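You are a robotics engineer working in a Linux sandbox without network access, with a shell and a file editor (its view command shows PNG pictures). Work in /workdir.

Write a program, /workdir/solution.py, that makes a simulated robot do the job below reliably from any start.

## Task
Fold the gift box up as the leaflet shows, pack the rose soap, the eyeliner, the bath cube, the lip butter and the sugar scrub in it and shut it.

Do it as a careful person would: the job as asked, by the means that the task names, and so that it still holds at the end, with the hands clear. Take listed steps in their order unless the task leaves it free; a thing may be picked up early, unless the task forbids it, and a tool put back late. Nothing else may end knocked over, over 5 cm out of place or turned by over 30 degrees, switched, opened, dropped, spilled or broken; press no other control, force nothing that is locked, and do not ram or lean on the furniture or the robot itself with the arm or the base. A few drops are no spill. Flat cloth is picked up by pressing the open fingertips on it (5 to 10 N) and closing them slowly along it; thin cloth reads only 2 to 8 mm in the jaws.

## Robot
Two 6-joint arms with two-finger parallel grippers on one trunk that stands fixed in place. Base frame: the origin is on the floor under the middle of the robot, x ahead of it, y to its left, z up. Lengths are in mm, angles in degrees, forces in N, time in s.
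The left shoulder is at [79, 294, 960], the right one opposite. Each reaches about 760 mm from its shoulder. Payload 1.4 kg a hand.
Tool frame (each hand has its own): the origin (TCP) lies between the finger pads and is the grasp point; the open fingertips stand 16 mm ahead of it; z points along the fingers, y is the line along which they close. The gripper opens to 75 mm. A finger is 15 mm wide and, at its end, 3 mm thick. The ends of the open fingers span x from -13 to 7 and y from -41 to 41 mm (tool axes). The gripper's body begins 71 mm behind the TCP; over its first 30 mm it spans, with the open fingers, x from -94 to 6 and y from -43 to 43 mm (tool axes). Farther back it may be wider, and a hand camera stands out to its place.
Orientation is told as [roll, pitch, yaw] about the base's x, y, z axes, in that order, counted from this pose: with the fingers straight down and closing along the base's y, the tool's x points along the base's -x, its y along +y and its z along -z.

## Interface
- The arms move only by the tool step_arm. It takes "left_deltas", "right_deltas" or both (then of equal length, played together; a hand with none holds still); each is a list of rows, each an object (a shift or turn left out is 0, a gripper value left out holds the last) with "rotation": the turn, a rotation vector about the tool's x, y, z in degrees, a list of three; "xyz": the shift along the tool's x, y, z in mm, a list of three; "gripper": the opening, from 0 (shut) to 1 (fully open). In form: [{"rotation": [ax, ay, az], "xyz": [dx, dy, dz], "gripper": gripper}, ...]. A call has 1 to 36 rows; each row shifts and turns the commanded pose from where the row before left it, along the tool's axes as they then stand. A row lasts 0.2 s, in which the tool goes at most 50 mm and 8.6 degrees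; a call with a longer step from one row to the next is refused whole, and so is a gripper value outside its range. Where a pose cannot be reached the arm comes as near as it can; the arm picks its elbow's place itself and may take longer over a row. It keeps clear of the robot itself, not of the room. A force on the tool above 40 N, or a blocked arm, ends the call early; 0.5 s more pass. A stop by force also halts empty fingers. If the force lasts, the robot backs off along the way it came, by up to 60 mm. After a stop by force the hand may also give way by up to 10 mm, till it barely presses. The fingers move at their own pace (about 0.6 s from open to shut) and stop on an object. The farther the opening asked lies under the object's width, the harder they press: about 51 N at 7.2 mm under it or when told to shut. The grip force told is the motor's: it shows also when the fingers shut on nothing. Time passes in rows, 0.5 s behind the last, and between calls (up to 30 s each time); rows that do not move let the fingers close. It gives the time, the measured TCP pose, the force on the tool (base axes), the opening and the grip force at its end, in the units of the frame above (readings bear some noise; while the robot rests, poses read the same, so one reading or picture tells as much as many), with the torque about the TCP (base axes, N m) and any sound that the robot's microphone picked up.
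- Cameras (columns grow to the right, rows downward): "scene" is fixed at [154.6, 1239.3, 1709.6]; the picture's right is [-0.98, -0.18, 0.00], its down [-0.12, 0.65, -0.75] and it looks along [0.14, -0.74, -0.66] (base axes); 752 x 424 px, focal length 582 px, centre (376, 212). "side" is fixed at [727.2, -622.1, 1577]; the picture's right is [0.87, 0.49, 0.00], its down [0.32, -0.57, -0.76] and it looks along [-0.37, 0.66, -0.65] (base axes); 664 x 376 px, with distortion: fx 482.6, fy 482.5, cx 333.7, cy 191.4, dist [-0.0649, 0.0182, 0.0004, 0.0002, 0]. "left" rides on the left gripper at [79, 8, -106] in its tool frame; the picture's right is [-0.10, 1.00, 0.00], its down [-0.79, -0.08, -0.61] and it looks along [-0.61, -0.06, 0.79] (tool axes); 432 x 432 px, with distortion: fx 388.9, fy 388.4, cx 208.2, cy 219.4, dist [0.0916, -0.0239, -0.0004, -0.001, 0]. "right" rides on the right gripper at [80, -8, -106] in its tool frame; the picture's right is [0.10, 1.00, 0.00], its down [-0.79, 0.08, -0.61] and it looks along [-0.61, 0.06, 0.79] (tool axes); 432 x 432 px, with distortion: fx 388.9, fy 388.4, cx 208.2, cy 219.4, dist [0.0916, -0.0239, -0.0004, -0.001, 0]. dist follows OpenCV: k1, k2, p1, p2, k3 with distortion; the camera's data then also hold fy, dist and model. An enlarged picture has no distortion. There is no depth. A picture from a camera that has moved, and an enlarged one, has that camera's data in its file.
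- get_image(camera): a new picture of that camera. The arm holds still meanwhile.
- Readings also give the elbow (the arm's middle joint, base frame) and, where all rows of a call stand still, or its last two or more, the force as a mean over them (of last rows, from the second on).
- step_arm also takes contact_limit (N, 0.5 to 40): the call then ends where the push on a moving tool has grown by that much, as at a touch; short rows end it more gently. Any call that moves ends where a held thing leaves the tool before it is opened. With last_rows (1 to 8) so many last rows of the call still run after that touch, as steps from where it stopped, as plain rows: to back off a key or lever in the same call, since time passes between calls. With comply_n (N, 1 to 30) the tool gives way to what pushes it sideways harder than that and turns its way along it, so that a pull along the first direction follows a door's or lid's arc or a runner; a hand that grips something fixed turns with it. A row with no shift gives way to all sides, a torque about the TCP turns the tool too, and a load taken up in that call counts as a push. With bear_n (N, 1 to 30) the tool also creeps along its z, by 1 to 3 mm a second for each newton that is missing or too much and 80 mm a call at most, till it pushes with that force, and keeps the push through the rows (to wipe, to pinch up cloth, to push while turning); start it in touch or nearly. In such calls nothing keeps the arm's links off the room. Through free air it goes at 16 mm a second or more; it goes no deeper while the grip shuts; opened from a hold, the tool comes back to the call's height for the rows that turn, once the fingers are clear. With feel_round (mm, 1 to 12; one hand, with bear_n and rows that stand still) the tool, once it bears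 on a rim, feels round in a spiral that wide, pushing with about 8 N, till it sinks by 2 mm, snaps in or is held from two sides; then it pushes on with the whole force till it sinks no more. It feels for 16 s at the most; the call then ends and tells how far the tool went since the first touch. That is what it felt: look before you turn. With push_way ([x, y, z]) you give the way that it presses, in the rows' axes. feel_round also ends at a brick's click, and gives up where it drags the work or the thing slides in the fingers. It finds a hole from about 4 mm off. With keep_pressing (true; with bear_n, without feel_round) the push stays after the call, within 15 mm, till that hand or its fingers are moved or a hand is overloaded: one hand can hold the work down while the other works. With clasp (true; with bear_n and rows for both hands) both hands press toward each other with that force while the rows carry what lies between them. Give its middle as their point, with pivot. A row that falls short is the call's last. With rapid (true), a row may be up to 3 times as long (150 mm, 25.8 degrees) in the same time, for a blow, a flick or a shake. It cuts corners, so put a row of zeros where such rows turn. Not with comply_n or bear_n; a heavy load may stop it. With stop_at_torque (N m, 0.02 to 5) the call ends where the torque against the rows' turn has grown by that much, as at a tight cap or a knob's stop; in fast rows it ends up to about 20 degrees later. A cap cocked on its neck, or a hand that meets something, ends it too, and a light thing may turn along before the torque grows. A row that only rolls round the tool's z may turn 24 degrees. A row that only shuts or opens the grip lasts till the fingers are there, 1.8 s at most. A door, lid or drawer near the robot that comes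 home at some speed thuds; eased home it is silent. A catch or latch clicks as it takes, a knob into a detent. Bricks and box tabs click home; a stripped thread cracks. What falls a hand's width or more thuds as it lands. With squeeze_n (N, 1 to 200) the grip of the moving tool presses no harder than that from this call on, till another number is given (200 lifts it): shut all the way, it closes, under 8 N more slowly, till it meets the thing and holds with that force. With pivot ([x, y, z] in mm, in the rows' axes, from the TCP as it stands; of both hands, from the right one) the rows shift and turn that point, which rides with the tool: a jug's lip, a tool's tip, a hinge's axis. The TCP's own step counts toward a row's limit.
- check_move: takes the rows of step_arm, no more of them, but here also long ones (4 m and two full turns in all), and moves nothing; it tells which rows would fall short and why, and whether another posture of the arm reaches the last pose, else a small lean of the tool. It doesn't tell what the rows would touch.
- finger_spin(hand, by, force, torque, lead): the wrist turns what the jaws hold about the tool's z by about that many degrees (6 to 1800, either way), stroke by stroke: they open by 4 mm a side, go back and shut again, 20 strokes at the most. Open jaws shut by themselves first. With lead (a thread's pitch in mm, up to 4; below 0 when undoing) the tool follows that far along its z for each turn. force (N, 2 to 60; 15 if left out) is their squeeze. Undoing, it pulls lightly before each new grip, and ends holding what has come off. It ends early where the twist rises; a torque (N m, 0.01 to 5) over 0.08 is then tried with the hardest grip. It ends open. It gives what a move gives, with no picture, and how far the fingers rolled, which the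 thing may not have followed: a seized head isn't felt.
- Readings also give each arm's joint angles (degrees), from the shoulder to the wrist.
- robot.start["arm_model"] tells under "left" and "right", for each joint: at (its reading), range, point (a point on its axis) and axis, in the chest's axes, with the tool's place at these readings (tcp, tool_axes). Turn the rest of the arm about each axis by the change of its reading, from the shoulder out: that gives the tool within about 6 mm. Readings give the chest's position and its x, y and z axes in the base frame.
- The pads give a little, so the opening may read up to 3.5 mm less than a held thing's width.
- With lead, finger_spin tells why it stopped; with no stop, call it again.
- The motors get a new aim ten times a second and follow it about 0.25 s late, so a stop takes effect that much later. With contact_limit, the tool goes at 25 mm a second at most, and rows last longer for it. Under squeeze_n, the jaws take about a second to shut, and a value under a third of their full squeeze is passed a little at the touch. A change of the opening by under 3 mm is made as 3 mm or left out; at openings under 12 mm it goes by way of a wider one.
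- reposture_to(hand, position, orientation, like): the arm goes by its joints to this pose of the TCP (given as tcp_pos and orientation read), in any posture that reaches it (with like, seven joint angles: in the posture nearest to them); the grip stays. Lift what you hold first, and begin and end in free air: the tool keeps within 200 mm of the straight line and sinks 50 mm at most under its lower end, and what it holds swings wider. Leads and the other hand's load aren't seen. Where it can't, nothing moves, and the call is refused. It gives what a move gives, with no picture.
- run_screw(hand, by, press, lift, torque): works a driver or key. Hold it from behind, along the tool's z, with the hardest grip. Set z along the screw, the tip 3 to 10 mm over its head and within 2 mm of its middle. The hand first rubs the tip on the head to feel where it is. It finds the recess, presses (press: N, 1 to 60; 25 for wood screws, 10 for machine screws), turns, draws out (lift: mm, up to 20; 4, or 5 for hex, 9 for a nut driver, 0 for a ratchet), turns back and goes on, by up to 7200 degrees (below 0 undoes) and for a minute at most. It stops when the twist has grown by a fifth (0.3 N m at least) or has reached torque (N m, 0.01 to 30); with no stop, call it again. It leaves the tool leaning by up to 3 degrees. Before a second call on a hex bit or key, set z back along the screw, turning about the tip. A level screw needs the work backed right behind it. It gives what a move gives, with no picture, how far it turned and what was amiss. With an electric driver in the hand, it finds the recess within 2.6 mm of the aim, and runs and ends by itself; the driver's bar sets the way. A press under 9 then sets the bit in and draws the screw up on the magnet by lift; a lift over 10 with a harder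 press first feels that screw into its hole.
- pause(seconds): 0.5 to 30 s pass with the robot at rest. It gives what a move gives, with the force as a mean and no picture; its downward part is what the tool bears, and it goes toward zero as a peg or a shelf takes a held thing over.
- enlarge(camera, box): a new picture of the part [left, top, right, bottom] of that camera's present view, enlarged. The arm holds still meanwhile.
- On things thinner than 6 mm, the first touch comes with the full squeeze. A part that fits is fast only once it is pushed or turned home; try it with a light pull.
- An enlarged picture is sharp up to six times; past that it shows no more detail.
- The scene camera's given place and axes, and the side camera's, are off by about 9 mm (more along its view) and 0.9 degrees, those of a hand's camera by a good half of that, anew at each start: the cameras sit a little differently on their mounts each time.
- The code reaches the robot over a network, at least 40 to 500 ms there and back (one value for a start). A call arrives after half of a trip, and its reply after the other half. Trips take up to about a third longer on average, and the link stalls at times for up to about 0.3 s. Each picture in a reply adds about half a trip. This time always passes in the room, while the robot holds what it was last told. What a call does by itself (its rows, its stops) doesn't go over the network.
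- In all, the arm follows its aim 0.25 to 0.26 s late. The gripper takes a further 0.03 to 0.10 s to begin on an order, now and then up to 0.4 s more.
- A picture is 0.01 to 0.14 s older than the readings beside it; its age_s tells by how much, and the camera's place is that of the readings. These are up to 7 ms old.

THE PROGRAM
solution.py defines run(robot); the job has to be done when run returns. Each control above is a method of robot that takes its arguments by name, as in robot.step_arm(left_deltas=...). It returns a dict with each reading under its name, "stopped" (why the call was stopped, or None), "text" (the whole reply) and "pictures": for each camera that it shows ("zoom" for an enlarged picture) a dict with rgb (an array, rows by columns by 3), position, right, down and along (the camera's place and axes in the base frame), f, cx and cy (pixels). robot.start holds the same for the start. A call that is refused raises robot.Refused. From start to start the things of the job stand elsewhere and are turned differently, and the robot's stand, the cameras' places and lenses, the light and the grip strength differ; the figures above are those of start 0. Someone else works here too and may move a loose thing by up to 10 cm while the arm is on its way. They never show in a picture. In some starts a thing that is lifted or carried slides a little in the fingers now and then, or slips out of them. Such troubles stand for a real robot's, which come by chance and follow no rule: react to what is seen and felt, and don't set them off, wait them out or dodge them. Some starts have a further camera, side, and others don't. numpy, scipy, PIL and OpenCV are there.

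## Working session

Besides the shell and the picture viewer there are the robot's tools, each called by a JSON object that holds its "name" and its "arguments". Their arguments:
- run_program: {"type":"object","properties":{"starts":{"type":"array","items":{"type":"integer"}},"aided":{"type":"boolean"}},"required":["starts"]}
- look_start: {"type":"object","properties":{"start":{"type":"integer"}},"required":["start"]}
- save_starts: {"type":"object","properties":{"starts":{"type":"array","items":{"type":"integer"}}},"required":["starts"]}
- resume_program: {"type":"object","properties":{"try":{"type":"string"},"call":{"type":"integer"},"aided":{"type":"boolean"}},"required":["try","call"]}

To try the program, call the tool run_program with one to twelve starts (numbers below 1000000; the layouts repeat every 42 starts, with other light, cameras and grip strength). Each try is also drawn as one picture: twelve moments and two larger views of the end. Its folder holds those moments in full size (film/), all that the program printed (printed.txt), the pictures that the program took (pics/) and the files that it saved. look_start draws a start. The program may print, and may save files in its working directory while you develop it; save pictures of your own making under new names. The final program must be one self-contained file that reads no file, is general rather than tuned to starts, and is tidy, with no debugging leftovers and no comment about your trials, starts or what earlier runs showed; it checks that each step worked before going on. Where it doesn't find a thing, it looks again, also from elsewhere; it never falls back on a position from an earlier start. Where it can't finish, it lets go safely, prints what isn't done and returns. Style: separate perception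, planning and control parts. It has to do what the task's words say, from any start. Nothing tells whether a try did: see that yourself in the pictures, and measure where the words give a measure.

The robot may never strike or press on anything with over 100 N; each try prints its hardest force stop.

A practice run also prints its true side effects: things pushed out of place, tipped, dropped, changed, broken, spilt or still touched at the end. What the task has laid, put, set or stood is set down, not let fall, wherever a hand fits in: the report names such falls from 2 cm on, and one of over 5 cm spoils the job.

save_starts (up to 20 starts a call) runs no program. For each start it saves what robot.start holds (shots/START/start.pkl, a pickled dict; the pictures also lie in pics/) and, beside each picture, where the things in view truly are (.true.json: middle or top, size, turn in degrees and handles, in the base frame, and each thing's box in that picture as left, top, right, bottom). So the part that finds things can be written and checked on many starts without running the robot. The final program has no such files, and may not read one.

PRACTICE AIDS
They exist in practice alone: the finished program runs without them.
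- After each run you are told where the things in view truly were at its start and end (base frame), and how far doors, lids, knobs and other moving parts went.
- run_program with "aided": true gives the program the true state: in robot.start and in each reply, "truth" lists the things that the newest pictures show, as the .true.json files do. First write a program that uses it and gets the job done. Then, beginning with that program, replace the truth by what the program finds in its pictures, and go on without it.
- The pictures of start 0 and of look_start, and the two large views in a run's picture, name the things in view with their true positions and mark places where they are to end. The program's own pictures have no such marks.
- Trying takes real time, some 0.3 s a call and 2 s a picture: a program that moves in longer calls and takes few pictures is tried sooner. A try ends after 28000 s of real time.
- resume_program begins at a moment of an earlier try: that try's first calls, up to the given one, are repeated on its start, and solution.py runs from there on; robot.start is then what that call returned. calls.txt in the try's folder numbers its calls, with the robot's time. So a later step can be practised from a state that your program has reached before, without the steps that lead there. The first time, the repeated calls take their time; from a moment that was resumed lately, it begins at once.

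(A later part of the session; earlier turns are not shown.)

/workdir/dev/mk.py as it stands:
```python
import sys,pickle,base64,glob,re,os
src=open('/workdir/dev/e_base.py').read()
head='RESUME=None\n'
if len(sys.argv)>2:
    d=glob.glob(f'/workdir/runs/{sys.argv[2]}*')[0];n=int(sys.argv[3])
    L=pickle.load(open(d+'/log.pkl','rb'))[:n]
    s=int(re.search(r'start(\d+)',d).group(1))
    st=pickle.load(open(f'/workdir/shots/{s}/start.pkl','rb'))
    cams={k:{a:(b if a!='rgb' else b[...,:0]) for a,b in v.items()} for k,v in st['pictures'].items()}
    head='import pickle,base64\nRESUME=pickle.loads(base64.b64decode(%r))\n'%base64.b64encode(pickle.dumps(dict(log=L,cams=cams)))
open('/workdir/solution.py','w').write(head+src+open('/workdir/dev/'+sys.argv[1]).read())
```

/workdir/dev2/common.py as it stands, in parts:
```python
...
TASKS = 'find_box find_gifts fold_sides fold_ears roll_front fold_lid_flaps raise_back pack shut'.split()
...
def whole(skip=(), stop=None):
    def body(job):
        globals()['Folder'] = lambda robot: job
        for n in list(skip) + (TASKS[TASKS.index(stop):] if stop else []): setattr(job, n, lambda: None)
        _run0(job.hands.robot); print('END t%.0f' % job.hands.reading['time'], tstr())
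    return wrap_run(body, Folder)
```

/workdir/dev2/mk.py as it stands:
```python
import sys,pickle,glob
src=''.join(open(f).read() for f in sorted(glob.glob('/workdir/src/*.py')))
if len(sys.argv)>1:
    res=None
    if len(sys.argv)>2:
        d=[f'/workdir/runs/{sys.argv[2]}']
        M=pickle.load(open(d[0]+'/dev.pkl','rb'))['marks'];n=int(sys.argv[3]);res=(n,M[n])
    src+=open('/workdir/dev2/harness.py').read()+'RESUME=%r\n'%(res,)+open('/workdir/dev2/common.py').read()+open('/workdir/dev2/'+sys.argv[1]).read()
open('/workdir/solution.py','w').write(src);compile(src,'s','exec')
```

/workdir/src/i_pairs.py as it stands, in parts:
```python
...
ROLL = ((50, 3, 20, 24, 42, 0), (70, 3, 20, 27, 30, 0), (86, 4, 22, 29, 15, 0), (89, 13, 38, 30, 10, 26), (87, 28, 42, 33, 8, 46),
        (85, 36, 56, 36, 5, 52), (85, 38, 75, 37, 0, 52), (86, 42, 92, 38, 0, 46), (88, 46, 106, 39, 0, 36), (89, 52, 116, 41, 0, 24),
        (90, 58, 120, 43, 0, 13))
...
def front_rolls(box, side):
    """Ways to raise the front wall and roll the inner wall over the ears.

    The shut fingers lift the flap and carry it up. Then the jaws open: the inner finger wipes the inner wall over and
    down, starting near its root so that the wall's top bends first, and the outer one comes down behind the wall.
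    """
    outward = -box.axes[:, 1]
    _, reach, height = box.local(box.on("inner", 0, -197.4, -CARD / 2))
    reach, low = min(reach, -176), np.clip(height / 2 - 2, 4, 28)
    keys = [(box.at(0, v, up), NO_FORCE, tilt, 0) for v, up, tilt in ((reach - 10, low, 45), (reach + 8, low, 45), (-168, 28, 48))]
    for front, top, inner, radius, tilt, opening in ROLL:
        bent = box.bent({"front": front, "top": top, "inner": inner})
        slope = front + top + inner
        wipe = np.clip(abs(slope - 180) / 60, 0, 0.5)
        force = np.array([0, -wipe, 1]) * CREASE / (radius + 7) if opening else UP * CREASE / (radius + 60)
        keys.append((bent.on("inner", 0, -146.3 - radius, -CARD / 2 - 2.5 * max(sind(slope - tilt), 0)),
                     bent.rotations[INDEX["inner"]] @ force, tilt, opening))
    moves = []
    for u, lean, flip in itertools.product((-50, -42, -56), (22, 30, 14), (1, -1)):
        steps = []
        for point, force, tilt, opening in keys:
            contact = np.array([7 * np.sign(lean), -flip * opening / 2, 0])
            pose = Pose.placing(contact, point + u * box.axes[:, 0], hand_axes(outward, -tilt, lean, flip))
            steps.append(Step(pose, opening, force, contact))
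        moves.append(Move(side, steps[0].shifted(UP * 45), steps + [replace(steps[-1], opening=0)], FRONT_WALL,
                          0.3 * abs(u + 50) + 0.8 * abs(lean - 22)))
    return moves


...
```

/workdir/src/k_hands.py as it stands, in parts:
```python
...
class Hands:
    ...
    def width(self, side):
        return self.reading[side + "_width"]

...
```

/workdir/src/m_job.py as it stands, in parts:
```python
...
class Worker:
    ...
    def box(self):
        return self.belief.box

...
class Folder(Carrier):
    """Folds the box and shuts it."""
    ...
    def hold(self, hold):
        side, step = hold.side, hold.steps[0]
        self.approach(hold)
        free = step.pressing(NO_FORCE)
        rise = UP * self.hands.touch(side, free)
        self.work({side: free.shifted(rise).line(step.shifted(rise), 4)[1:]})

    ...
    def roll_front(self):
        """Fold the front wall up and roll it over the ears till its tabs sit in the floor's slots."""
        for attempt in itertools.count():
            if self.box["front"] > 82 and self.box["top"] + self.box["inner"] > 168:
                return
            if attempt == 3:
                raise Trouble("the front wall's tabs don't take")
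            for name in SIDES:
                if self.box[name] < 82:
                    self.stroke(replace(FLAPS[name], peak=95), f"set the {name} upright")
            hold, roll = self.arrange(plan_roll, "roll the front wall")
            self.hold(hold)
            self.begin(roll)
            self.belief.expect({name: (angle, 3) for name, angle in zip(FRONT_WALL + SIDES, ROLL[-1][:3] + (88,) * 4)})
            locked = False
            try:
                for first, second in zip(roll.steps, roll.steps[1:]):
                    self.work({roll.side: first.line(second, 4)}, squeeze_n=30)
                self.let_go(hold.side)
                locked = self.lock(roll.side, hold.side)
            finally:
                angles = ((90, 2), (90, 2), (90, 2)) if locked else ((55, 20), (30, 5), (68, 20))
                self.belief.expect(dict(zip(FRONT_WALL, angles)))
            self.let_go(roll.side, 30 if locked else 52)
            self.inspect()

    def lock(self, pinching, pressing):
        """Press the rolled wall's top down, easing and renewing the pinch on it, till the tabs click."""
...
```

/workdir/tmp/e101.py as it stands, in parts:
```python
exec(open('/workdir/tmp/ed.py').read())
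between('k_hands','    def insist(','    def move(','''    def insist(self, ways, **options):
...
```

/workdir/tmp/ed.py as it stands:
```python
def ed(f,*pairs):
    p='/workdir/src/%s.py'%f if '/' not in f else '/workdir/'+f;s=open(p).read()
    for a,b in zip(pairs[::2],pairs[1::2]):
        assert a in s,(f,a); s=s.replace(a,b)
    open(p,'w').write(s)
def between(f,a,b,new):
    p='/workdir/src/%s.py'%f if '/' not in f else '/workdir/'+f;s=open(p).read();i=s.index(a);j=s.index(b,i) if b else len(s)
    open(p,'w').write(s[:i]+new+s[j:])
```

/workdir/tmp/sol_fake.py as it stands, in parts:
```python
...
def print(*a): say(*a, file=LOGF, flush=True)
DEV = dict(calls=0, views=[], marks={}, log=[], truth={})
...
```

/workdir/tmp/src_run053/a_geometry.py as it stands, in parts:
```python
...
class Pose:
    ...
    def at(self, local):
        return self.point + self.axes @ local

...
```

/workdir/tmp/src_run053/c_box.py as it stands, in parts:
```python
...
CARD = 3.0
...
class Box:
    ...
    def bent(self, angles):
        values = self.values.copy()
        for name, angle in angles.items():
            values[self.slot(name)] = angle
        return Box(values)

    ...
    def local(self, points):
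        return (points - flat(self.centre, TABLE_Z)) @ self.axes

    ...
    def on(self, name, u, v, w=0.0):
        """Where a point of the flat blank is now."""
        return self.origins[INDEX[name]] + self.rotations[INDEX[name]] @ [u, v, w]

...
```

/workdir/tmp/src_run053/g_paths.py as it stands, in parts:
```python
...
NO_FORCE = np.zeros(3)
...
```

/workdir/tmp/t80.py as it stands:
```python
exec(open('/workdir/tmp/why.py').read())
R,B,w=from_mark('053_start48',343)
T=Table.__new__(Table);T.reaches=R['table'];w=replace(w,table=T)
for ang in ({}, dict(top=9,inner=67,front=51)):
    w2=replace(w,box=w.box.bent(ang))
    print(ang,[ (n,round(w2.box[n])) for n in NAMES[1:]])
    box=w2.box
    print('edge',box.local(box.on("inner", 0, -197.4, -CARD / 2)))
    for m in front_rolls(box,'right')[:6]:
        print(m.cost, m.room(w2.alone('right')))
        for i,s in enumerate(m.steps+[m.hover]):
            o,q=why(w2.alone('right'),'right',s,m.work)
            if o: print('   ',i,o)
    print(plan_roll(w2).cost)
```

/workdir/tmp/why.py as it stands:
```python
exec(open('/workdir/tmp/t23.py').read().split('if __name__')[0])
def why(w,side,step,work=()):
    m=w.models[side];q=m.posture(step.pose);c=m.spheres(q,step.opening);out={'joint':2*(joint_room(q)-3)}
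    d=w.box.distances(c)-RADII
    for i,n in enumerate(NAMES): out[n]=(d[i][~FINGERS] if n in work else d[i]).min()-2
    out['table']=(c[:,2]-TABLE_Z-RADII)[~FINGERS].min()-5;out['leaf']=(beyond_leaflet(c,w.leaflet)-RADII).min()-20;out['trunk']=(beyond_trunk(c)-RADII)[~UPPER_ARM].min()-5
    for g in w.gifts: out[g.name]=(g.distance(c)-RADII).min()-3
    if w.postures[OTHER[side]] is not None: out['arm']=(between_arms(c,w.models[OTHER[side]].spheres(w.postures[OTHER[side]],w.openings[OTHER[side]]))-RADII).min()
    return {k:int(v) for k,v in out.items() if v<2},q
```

```bash
cd /workdir; cat > tmp/e102.py <<'EOF'
exec(open('/workdir/tmp/ed.py').read())
between('i_pairs','''    down, starting near its root''','''        bent = box.bent({"front"''','''    down, starting near its root so that the wall's top bends first, and the outer one comes down behind the wall.
    An inner wall that is bent already wouldn't carry the flap up, so then the jaws come open and the outer finger helps.
    """
    outward = -box.axes[:, 1]
    if box["top"] + box["inner"] < 45:
        _, reach, height = box.local(box.on("inner", 0, -197.4, -CARD / 2))
        reach, low = min(reach, -176), np.clip(height / 2 - 2, 4, 28)
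        lead, states = ((reach - 10, low, 45, 0), (reach + 8, low, 45, 0), (-168, 28, 48, 0)), ROLL
    else:
        _, reach, height = box.local(box.on("inner", 0, -168, -CARD / 2))
        low = max(height, 38)
        lead, states = ((reach - 35, low, 45, 46), (reach, low, 45, 46), (-81, 69, 45, 46), (-61, 60, 22, 46)), ROLL[7:]
    keys = [(box.at(0, v, up), NO_FORCE, tilt, opening) for v, up, tilt, opening in lead]
    for front, top, inner, radius, tilt, opening in states:
''')
ed('m_job','''                locked = self.lock(roll.side, hold.side)''','''                locked = 2 * CARD < self.hands.width(roll.side) and self.lock(roll.side, hold.side)''',
 '((55, 20), (30, 5), (68, 20))','((55, 20), (20, 5), (68, 20))')
EOF
python3 tmp/e102.py; python3 dev2/mk.py;  python3 tmp/t80.py | grep -v joint | tail -1
cat > dev2/r1.py <<'EOF'
_lock0 = Folder.lock
def _lock(job, *a):
    if not DEV.get('skipped'):
        DEV['skipped'] = 1; print('LOCK SKIPPED'); return False
    return _lock0(job, *a)
Folder.lock = _lock
def _rec(job): raise RuntimeError('stop')
Folder.recover = _rec
run = whole(TASKS[:4], 'fold_lid_flaps')
EOF
python3 dev2/mk.py r1.py 053_start48 343
```

```text
24.587466120450774
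```

{"name": "resume_program", "arguments": {"try": "053_start48", "call": 343, "aided": true}}

```text
start 48: the program ran to its end; ended at 669 s after 49 calls; force stops 1, the hardest at 43 N; side effects: none; picture: runs/055_start48/film.png
truly, at the start (base frame, mm): gift box middle [420.0, 95.0, 741.0], turned 24.0 degrees; rose soap middle [494.0, -188.0, 750.0], turned 163.0 degrees; gift box inside top [419.0, 97.0, 743.0], turned 24.0 degrees; eyeliner middle [364.0, -172.0, 749.0], turned -4.0 degrees; bath cube middle [398.0, -257.0, 750.0], turned 159.0 degrees; lip butter middle [320.0, -278.0, 749.0], turned -2.0 degrees; sugar scrub middle [501.0, -297.0, 750.0], turned -154.0 degrees; gift box left side middle [321.0, 52.0, 741.0], turned to 0.0 degrees (shut 90.0, open 0.0); gift box left front ear middle [366.0, -51.0, 741.0], turned to -0.0 degrees (shut 90.0, open 0.0); gift box left back ear middle [276.0, 155.0, 741.0], turned to 0.0 degrees (shut 90.0, open 0.0); gift box front wall middle [465.0, -9.0, 741.0], turned to -0.0 degrees (shut 90.0, open 0.0); gift box wall top middle [477.0, -36.0, 741.0], turned to -0.0 degrees (shut 90.0, open 0.0); gift box inner wall middle [489.0, -63.0, 741.0], turned to -0.0 degrees (shut 90.0, open 0.0); gift box back wall middle [374.0, 199.0, 741.0], turned to -0.0 degrees (shut 90.0, open 0.0); gift box left lid wing middle [240.0, 262.0, 741.0], turned to 0.0 degrees (shut 90.0, open 0.0); gift box right side middle [519.0, 138.0, 741.0], turned to -0.0 degrees (shut 90.0, open 0.0)
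truly, at the end (base frame, mm): gift box middle [385.0, 165.0, 742.0], turned 0.0 degrees; rose soap middle [494.0, -188.0, 750.0], turned 163.0 degrees; gift box inside top [385.0, 167.0, 743.0], turned 0.0 degrees; eyeliner middle [364.0, -172.0, 749.0], turned -4.0 degrees; bath cube middle [398.0, -257.0, 750.0], turned 159.0 degrees; lip butter middle [320.0, -278.0, 749.0], turned -2.0 degrees; sugar scrub middle [501.0, -297.0, 750.0], turned -154.0 degrees; gift box left back ear middle [330.0, 253.0, 771.0], turned to 82.0 degrees (shut 90.0, open 0.0); gift box inner wall middle [385.0, 68.0, 803.0], turned to 71.2 degrees (shut 90.0, open 0.0); gift box left front ear middle [330.0, 82.0, 771.0], turned to 89.7 degrees (shut 90.0, open 0.0); gift box left side middle [301.0, 165.0, 768.0], turned to 84.4 degrees (shut 90.0, open 0.0); gift box right back ear middle [441.0, 250.0, 772.0], turned to 86.3 degrees (shut 90.0, open 0.0); gift box wall top middle [385.0, 46.0, 787.0], turned to 26.2 degrees (shut 90.0, open 0.0); gift box back wall middle [385.0, 278.0, 742.0], turned to -0.0 degrees (shut 90.0, open 0.0); gift box front wall middle [385.0, 62.0, 763.0], turned to 52.4 degrees (shut 90.0, open 0.0); gift box right side middle [470.0, 165.0, 768.0], turned to 81.6 degrees (shut 90.0, open 0.0)
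truly, parts that move: gift box left side turns from 90 (shut) to 0 (open) degrees: 0 at the start, 0 to 87.5 on the way, 84.4 at the end; gift box left front ear turns from 90 (shut) to 0 (open) degrees: -0 at the start, -0 to 104.4 on the way, 89.7 at the end; gift box left back ear turns from 90 (shut) to 0 (open) degrees: 0 at the start, 0 to 82.1 on the way, 82 at the end; gift box front wall turns from 90 (shut) to 0 (open) degrees: -0 at the start, -0 to 91.6 on the way, 52.4 at the end; gift box wall top turns from 90 (shut) to 0 (open) degrees: -0 at the start, -0 to 57.3 on the way, 26.2 at the end; gift box inner wall turns from 90 (shut) to 0 (open) degrees: -0 at the start, -0 to 121.7 on the way, 71.2 at the end; gift box back wall turns from 90 (shut) to 0 (open) degrees: -0 at the start, -0.2 to -0 on the way, -0 at the end; gift box left lid wing turns from 90 (shut) to 0 (open) degrees: 0 at the start, 0 to 0 on the way, 0 at the end
' % job.hands.reading['time'], tstr())
    ~~~~~^^^^^^^^^^^^^^^^^
  File "solution.py", line 2844, in run
    folder.recover()
    ~~~~~~~~~~~~~~^^
  File "solution.py", line 3021, in _rec
    def _rec(job): raise RuntimeError('stop')
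                   ^^^^^^^^^^^^^^^^^^^^^^^^^^
RuntimeError: stop
```

```bash
cd /workdir; grep -v "look\|sight\|  mark" runs/055_start48/log.txt | sed -E 's/ (lbe|rbe)=[0-9]+//g' | cut -c1-160 | head -90
```

```text
PLAN 343 1s l at [-31  47   4] z [-0.3 -0.  -1. ] x [-1.  -0.   0.3] c13 | r at [ -49 -160   54] z [ 0.4  0.7 -0.7] x [-0.9  0.3 -0.3] c6
  move #345 t593 l [-28.8  45.9  14. ] tilt-0.3 F [-1  0  0] w0.0/0 g44 | 386,160,0 fro=51 inn=67 lfe=89 ls=84 rfe=83 rs=82
  touch #349 t597 l [-30.4  49.8   6.6] tilt0.2 F [0 1 9] w0.0/0 g44 | 386,160,0 fro=51 inn=67 lfe=89 ls=84 rfe=83 rs=82
  insist #350 t598 l [-32.2  50.8   7.6] tilt0.3 F [ 4 -2 26] w0.0/0 g44 | 386,160,0 fro=51 inn=67 lfe=89 ls=84 rfe=83 rs=82
  insist #353 t603 r [ -49.2 -125.    55.6] tilt-45.3 F [ 0 -2 -1] w46.0/46 g0 | 386,160,0 fro=53 inn=67 lfe=89 ls=84 rs=82 top=9
  insist #354 t605 r [-49.4 -99.9  54.6] tilt-45.3 F [-1 -2  3] w46.0/46 g0 | 386,160,0 fro=72 inn=74 lfe=89 ls=84 rfe=86 top=10
  insist #355 t606 r [-49.5 -84.5  56.8] tilt-22.3 F [-2 -3  2] w46.0/46 g0 | 386,160,0 fro=88 inn=79 lfe=89 ls=84 rfe=89 top=11
  insist #356 t607 r [-46.6 -81.7  53.9] tilt-0.4 F [-4 -5 20] w45.6/46 g0 | 386,160,0 fro=91 inn=98 lfe=94 ls=84 rfe=92 top=15
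  insist #357 t609 r [-43.9 -70.4  46.4] tilt-1.9 F [-3 -1 22] w35.6/36 g0 | 386,160,0 fro=91 inn=103 lfe=93 ls=84 rfe=92 top=20
  insist #358 t610 r [-44.3 -74.4  40.6] tilt-1.8 F [-5  0 26] w27.6/24 g24 | 386,160,0 fro=90 inn=113 lfe=90 ls=84 rfe=90 top=22
  insist #359 t612 r [-44.5 -76.7  36.4] tilt-1.2 F [-5 -1 28] w23.6/13 g24 | 386,160,0 fro=90 inn=117 lfe=90 ls=85 rfe=90 top=27
  insist #360 t613 r [-43.6 -77.8  33.9] tilt-1.4 F [-5 -2 24] w18.6/0 g24 | 386,160,0 fro=90 inn=118 lfe=90 ls=86 rfe=90 top=38
  insist #361 t615 l [-34.1  55.1  77.2] tilt0.4 F [ 3  0 -1] w0.0/0 g44 | 386,160,0 fro=90 inn=122 lfe=90 ls=88 rfe=90 top=57
LOCK SKIPPED
  insist #362 t617 r [-44.7 -84.2 100.5] tilt-0.1 F [ 0  0 -1] w60.2/60 g0 | 385,162,0 fro=52 inn=71 lfe=88 ls=84 rfe=83 top=26
SEEN n7 387,157,0 fro=47(-4) inn=88(+17) lfe=91(+2) ls=85 rfe=85(+2) rs=83 top=15(-11)
WRONG None {'top': np.float64(-11.468581062068543), 'inner': np.float64(17.243103553760136)} [ 2.3 -4.7 -0.1]
PLAN 376 1s l at [-31  47   4] z [-0.3 -0.  -1. ] x [-1.  -0.   0.3] c13 | r at [ -49 -160   44] z [ 0.4  0.7 -0.7] x [-0.9  0.3 -0.3] c7
  move #378 t648 l [-31.   46.7  13. ] tilt-0.1 F [-1  0  2] w0.0/0 g39 | 385,162,0 fro=52 inn=71 lfe=88 ls=84 rfe=83 rs=82
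  touch #381 t651 l [-29.8  47.5   6.9] tilt0.1 F [ 3 -1  7] w0.0/0 g39 | 385,162,0 fro=52 inn=71 lfe=88 ls=84 rfe=83 rs=82
  insist #382 t652 l [-31.5  50.1   7.3] tilt0.0 F [ 3 -1 25] w0.0/0 g39 | 385,162,0 fro=52 inn=71 lfe=88 ls=84 rfe=83 rs=82
  insist #386 t659 r [ -53.8 -120.8   42.9] tilt-45.8 F [ 0 -2  3] w46.0/46 g0 | 385,162,0 fro=61 inn=73 lfe=88 ls=84 rs=81 top=28
  insist #387 t661 r [-53.4 -94.3  49.8] tilt-45.3 F [-1 -2  0] w46.0/46 g0 | 385,162,0 fro=66 inn=73 lfe=88 ls=84 rfe=84 top=28
  insist #388 t662 r [-51.8 -75.5  49.8] tilt-23.1 F [-2 -2  3] w46.0/46 g0 | 385,162,0 fro=86 inn=75 lfe=89 ls=84 rfe=112 top=28
  insist #389 t664 r [-51.1 -73.   47.1] tilt-0.5 F [-6 -7 30] w45.6/46 g0 | 385,162,0 fro=92 inn=70 lfe=104 ls=84 rfe=121 top=34
  STOP 390 stopped in row 4 (right hand): the force on the tool passed its limit at 43 N (the reading []
  insist #390 t665 r [-48.2 -69.7  51.6] tilt-1.9 F [-3 -5 14] w37.2/37 g6 | 385,162,0 fro=91 inn=77 lfe=103 ls=84 rfe=120 top=29
TROUBLE 390 the right hand was stopped
  insist #391 t667 l [-21.6  45.1  72.9] tilt-0.2 F [ 0  1 -1] w0.0/0 g39 | 385,162,0 fro=91 inn=80 lfe=103 ls=85 rfe=119 top=27
  insist #392 t669 r [-62.1 -76.3 106.8] tilt-0.0 F [ 1  0 -2] w62.0/62 g0 | 385,165,0 fro=52 inn=71 lfe=90 ls=84 rs=82 top=26
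Traceback (most recent call last):
  File "solution.py", line 2952, in run
    try: JOB.append(begin(robot, cls)); body(JOB[0])
                                        ~~~~^^^^^^^^
  File "solution.py", line 3013, in body
    _run0(job.hands.robot); print('END t%.0f' % job.hands.reading['time'], tstr())
    ~~~~~^^^^^^^^^^^^^^^^^
  File "solution.py", line 2844, in run
    folder.recover()
    ~~~~~~~~~~~~~~^^
  File "solution.py", line 3021, in _rec
    def _rec(job): raise RuntimeError('stop')
                   ^^^^^^^^^^^^^^^^^^^^^^^^^^
RuntimeError: stop
```

```bash
cd /workdir; cat > tmp/e103.py <<'EOF'
exec(open('/workdir/tmp/ed.py').read())
between('i_pairs','''    if box["top"] + box["inner"] < 45:''','''        bent = box.bent({"front"''','''    straight = box["top"] + box["inner"] < 45
    _, reach, height = box.local(box.on("inner", 0, -197.4 if straight else -168, -CARD / 2))
    if straight:
        reach, low = min(reach, -176), np.clip(height / 2 - 2, 4, 28)
        lead = (reach - 10, low, 45), (reach + 8, low, 45), (-168, 28, 48)
    else:
        low = max(height + 6, 38)
        lead = (reach - 40, low, 45), (reach, low, 45), (-81, 72, 45), (-57, 74, 45), (-47, 63, 22)
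    keys = [(box.at(0, v, up), NO_FORCE, tilt, 0 if straight else 46) for v, up, tilt in lead]
    for front, top, inner, radius, tilt, opening in ROLL if straight else ROLL[7:]:
''')
EOF
python3 tmp/e103.py; python3 dev2/mk.py;  python3 tmp/t80.py | grep -v joint | tail -1
python3 dev2/mk.py r1.py 053_start48 343
```

```text
24.587466120450774
```

{"name": "resume_program", "arguments": {"try": "053_start48", "call": 343, "aided": true}}

```text
start 48: the program ran to its end; ended at 707 s after 75 calls; force stops 0; side effects: none; picture: runs/056_start48/film.png
truly, at the start (base frame, mm): gift box middle [420.0, 95.0, 741.0], turned 24.0 degrees; rose soap middle [494.0, -188.0, 750.0], turned 163.0 degrees; gift box inside top [419.0, 97.0, 743.0], turned 24.0 degrees; eyeliner middle [364.0, -172.0, 749.0], turned -4.0 degrees; bath cube middle [398.0, -257.0, 750.0], turned 159.0 degrees; lip butter middle [320.0, -278.0, 749.0], turned -2.0 degrees; sugar scrub middle [501.0, -297.0, 750.0], turned -154.0 degrees; gift box left side middle [321.0, 52.0, 741.0], turned to 0.0 degrees (shut 90.0, open 0.0); gift box left front ear middle [366.0, -51.0, 741.0], turned to -0.0 degrees (shut 90.0, open 0.0); gift box left back ear middle [276.0, 155.0, 741.0], turned to 0.0 degrees (shut 90.0, open 0.0); gift box front wall middle [465.0, -9.0, 741.0], turned to -0.0 degrees (shut 90.0, open 0.0); gift box wall top middle [477.0, -36.0, 741.0], turned to -0.0 degrees (shut 90.0, open 0.0); gift box inner wall middle [489.0, -63.0, 741.0], turned to -0.0 degrees (shut 90.0, open 0.0); gift box back wall middle [374.0, 199.0, 741.0], turned to -0.0 degrees (shut 90.0, open 0.0); gift box left lid wing middle [240.0, 262.0, 741.0], turned to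 0.0 degrees (shut 90.0, open 0.0); gift box right side middle [519.0, 138.0, 741.0], turned to -0.0 degrees (shut 90.0, open 0.0)
truly, at the end (base frame, mm): gift box middle [384.0, 163.0, 742.0], turned 1.0 degrees; rose soap middle [494.0, -188.0, 750.0], turned 163.0 degrees; gift box inside top [384.0, 165.0, 743.0], turned 1.0 degrees; eyeliner middle [364.0, -172.0, 749.0], turned -4.0 degrees; bath cube middle [398.0, -257.0, 750.0], turned 159.0 degrees; lip butter middle [320.0, -278.0, 749.0], turned -2.0 degrees; sugar scrub middle [501.0, -297.0, 750.0], turned -154.0 degrees; gift box left lid wing middle [284.0, 386.0, 742.0], turned to 0.0 degrees (shut 90.0, open 0.0); gift box lid flap middle [380.0, 488.0, 742.0], turned to 0.0 degrees (shut 90.0, open 0.0); gift box lid middle [381.0, 384.0, 741.0], turned to 0.0 degrees (shut 90.0, open 0.0); gift box left back ear middle [330.0, 249.0, 769.0], turned to 81.9 degrees (shut 90.0, open 0.0); gift box back wall middle [383.0, 276.0, 741.0], turned to -0.0 degrees (shut 90.0, open 0.0); gift box right lid wing middle [479.0, 389.0, 742.0], turned to 0.0 degrees (shut 90.0, open 0.0)
truly, parts that move: gift box left side turns from 90 (shut) to 0 (open) degrees: 0 at the start, 0 to 89 on the way, 88.9 at the end; gift box left front ear turns from 90 (shut) to 0 (open) degrees: -0 at the start, -0 to 103.5 on the way, 89.6 at the end; gift box left back ear turns from 90 (shut) to 0 (open) degrees: 0 at the start, 0 to 82.1 on the way, 81.9 at the end; gift box front wall turns from 90 (shut) to 0 (open) degrees: -0 at the start, -0 to 91.4 on the way, 89.5 at the end; gift box wall top turns from 90 (shut) to 0 (open) degrees: -0 at the start, -0 to 83.5 on the way, 81.8 at the end; gift box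 inner wall turns from 90 (shut) to 0 (open) degrees: -0 at the start, -0 to 122.9 on the way, 97.4 at the end; gift box back wall turns from 90 (shut) to 0 (open) degrees: -0 at the start, -0.4 to -0 on the way, -0 at the end; gift box left lid wing turns from 90 (shut) to 0 (open) degrees: 0 at the start, 0 to 0 on the way, 0 at the end
```

```bash
cd /workdir; grep -v "look\|sight\|  mark" runs/056_start48/log.txt | sed -E 's/ (lbe|rbe)=[0-9]+//g' | cut -c1-160 | head -90
```

```text
PLAN 343 1s l at [-31  47   4] z [-0.3 -0.  -1. ] x [-1.  -0.   0.3] c13 | r at [ -49 -165   60] z [ 0.4  0.7 -0.7] x [-0.9  0.3 -0.3] c6
  move #345 t593 l [-30.   46.3  13.4] tilt-0.1 F [1 0 1] w0.0/0 g44 | 386,160,0 fro=51 inn=67 lfe=89 ls=84 rfe=83 rs=82
  touch #349 t597 l [-31.1  48.9   7. ] tilt-0.1 F [2 0 7] w0.0/0 g44 | 386,160,0 fro=51 inn=67 lfe=89 ls=84 rfe=83 rs=82
  insist #350 t598 l [-32.6  50.5   7.7] tilt0.1 F [ 3 -2 23] w0.0/0 g44 | 386,160,0 fro=51 inn=67 lfe=89 ls=84 rfe=83 rs=82
  insist #353 t603 r [ -49.6 -124.5   60.8] tilt-45.0 F [-2 -1  0] w46.0/46 g0 | 386,160,0 fro=51 inn=67 lfe=89 ls=84 rs=82 top=9
  insist #354 t604 r [ -48.7 -100.1   57. ] tilt-45.0 F [-1 -2  3] w46.0/46 g0 | 386,160,0 fro=66 inn=76 lfe=89 ls=84 rfe=84 top=10
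  insist #355 t606 r [-48.9 -77.9  61.1] tilt-44.3 F [-1 -3  2] w46.0/46 g0 | 386,160,0 fro=82 inn=69 lfe=89 ls=84 rfe=88 top=9
  insist #356 t607 r [-48.7 -71.3  59. ] tilt-22.1 F [-2 -3  0] w46.0/46 g0 | 386,160,0 fro=85 inn=81 lfe=89 ls=84 rfe=88 top=11
  insist #357 t608 r [-45.8 -66.1  52.5] tilt-3.1 F [-4 -4 19] w45.8/46 g0 | 386,160,0 fro=91 inn=94 lfe=103 ls=84 rfe=98 top=13
  insist #358 t610 r [-46.  -69.6  38. ] tilt-2.4 F [-2  2 13] w36.2/36 g0 | 386,160,0 fro=90 inn=110 lfe=91 ls=84 rfe=91 top=21
  insist #359 t612 r [-45.3 -72.5  36. ] tilt-2.0 F [-4 -1 19] w26.8/24 g21 | 386,160,0 fro=90 inn=116 lfe=90 ls=85 rfe=90 top=27
  insist #360 t613 r [-45.1 -75.6  32.7] tilt-1.4 F [-4  1 18] w19.2/13 g20 | 386,160,0 fro=90 inn=119 lfe=90 ls=86 rfe=90 top=40
  insist #361 t615 r [-43.8 -81.3  28.3] tilt-0.2 F [-5  0 15] w8.6/0 g26 | 386,160,0 fro=91 inn=123 lfe=90 ls=87 rfe=90 top=56
  insist #362 t617 l [-35.3  50.2  80.6] tilt0.1 F [ 0  1 -2] w0.0/0 g44 | 386,160,0 fro=90 inn=121 lfe=90 ls=88 rfe=90 top=59
LOCK SKIPPED
  insist #363 t619 r [-44.3 -78.9  99.2] tilt0.1 F [-2 -1 -1] w60.4/60 g0 | 386,165,0 fro=52 inn=71 lfe=88 ls=84 rfe=83 top=29
SEEN n7 387,160,0 fro=42(-9) inn=95(+24) lfe=90(+2) ls=85 rfe=85(+3) rs=83 top=17(-12)
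WRONG None {'front': np.float64(-9.48218914748653), 'top': np.float64(-11.526636387636994), 'inner': np.float64(23.64137120197715)} [ 1.5 -5.  -0.1]
PLAN 377 1s l at [-31  47   4] z [-0.3 -0.  -1. ] x [-1.  -0.   0.3] c13 | r at [ -49 -168   45] z [ 0.4  0.7 -0.7] x [-0.9  0.3 -0.3] c7
  move #379 t644 l [-30.   47.6  11.6] tilt-0.3 F [ 3 -1 -1] w0.0/0 g39 | 386,165,0 fro=52 inn=71 lfe=88 ls=84 rfe=83 rs=82
  touch #381 t646 l [-30.7  48.5   6.9] tilt0.1 F [ 1 -1  6] w0.0/0 g40 | 386,165,0 fro=52 inn=71 lfe=88 ls=84 rfe=83 rs=82
  insist #382 t647 l [-32.1  49.3   7.2] tilt0.4 F [ 3 -1 25] w0.0/0 g40 | 386,165,0 fro=52 inn=71 lfe=88 ls=84 rfe=83 rs=82
  insist #386 t654 r [ -55.  -124.2   42.4] tilt-45.4 F [-1 -2  1] w46.0/46 g0 | 385,165,0 fro=54 inn=71 lfe=88 ls=84 rs=82 top=29
  insist #387 t656 r [-54.1 -95.   52.2] tilt-45.2 F [ 0 -1  0] w46.0/46 g0 | 385,165,0 fro=61 inn=71 lfe=88 ls=84 rfe=83 top=29
  insist #388 t657 r [-54.3 -75.3  51.3] tilt-44.1 F [-1 -4  2] w46.0/46 g1 | 385,165,0 fro=83 inn=70 lfe=88 ls=84 rfe=88 top=28
  insist #389 t659 r [-54.2 -65.6  48.7] tilt-21.8 F [-2 -3  2] w46.0/46 g0 | 385,165,0 fro=90 inn=70 lfe=92 ls=84 rfe=98 top=28
  insist #390 t660 r [-52.5 -68.   48.1] tilt-0.9 F [-5 -4 28] w45.6/46 g0 | 385,165,0 fro=91 inn=89 lfe=104 ls=84 rfe=96 top=18
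  insist #391 t661 r [-51.2 -68.2  22.3] tilt-1.6 F [0 3 4] w35.8/36 g1 | 385,165,0 fro=89 inn=106 lfe=90 ls=85 rfe=89 top=39
  insist #392 t663 r [-51.5 -72.8  18.8] tilt-0.9 F [-2  2  8] w24.8/24 g7 | 385,165,0 fro=89 inn=112 lfe=90 ls=86 rfe=90 top=45
  STOP 393 stopped in row 4 (right hand): the held thing left the tool; the commanded pose is now the []
  insist #393 t665 r [-48.2 -81.6  14.5] tilt0.2 F [ 0 -1  0] w12.4/12 g3 | 385,166,0 fro=90 inn=120 lfe=90 ls=88 rfe=90 top=55
  insist #396 t668 r [-51.3 -81.2   8.5] tilt0.4 F [-2  1  1] w8.6/0 g28 | 385,166,0 fro=90 inn=121 lfe=90 ls=88 rfe=90 top=58
  insist #397 t670 l [-34.9  50.   76.1] tilt0.7 F [ 0  0 -2] w0.0/0 g40 | 385,165,0 fro=90 inn=121 lfe=90 ls=88 rfe=90 top=59
  touch #404 t679 l [ 73.1 -80.   60.8] tilt0.4 F [ 3 -2  9] w0.0/0 g39 | 385,164,0 fro=90 inn=120 lfe=90 ls=88 rfe=90 rs=88 top=59
  lock #405 t680 l [ 73.6 -80.2  60.8] tilt0.3 F [-1  0 12] w0.0/0 g39 | 385,164,0 fro=90 inn=120 lfe=90 ls=88 rfe=90 rs=88 top=60
  lock #406 t682 l [ 71.3 -80.9  60.1] tilt-0.3 F [-1  1 25] w0.0/0 g40 | 385,164,0 fro=90 inn=120 lfe=90 ls=88 rfe=90 rs=88 top=60
  SOUND 407 ['heard: click, click']
  grip #407 t683 r [-50.9 -85.6   8.4] tilt1.1 F [1 1 1] w12.6/13 g0 | 385,164,1 fro=90 inn=97 lfe=90 ls=89 rfe=90 rs=89 top=83
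  grip #408 t684 r [-51.2 -85.5   7.9] tilt1.2 F [-2  0  0] w8.6/0 g58 | 384,163,1 fro=90 inn=97 lfe=90 ls=89 rfe=90 rs=89 top=84
  insist #409 t686 l [ 69.4 -78.2 127.5] tilt-0.5 F [ 0  0 -2] w0.0/0 g40 | 384,163,1 fro=90 inn=97 lfe=90 ls=89 rfe=90 rs=89 top=84
  insist #411 t693 r [-54.9 -84.6  66.6] tilt2.0 F [ 1  2 -1] w38.4/38 g0 | 384,163,1 fro=90 inn=97 lfe=90 ls=89 rfe=90 rs=89 top=82
SEEN n3 386,158,0 fro=90 inn=90(-7) lfe=88 ls=89 rfe=88 rs=90 top=90(+8)
WRONG None {'top': np.float64(8.315562382603929), 'inner': np.float64(-7.400000000000006)} [ 2.3 -4.3 -0.3]
MARK roll_front 416 t701 wall178 cpu8 384,163,1 fro=90 inn=97 lfe=90 ls=89 rfe=90 rs=89 top=82
The box is folded, packed and shut.
END t707 384,163,1
```

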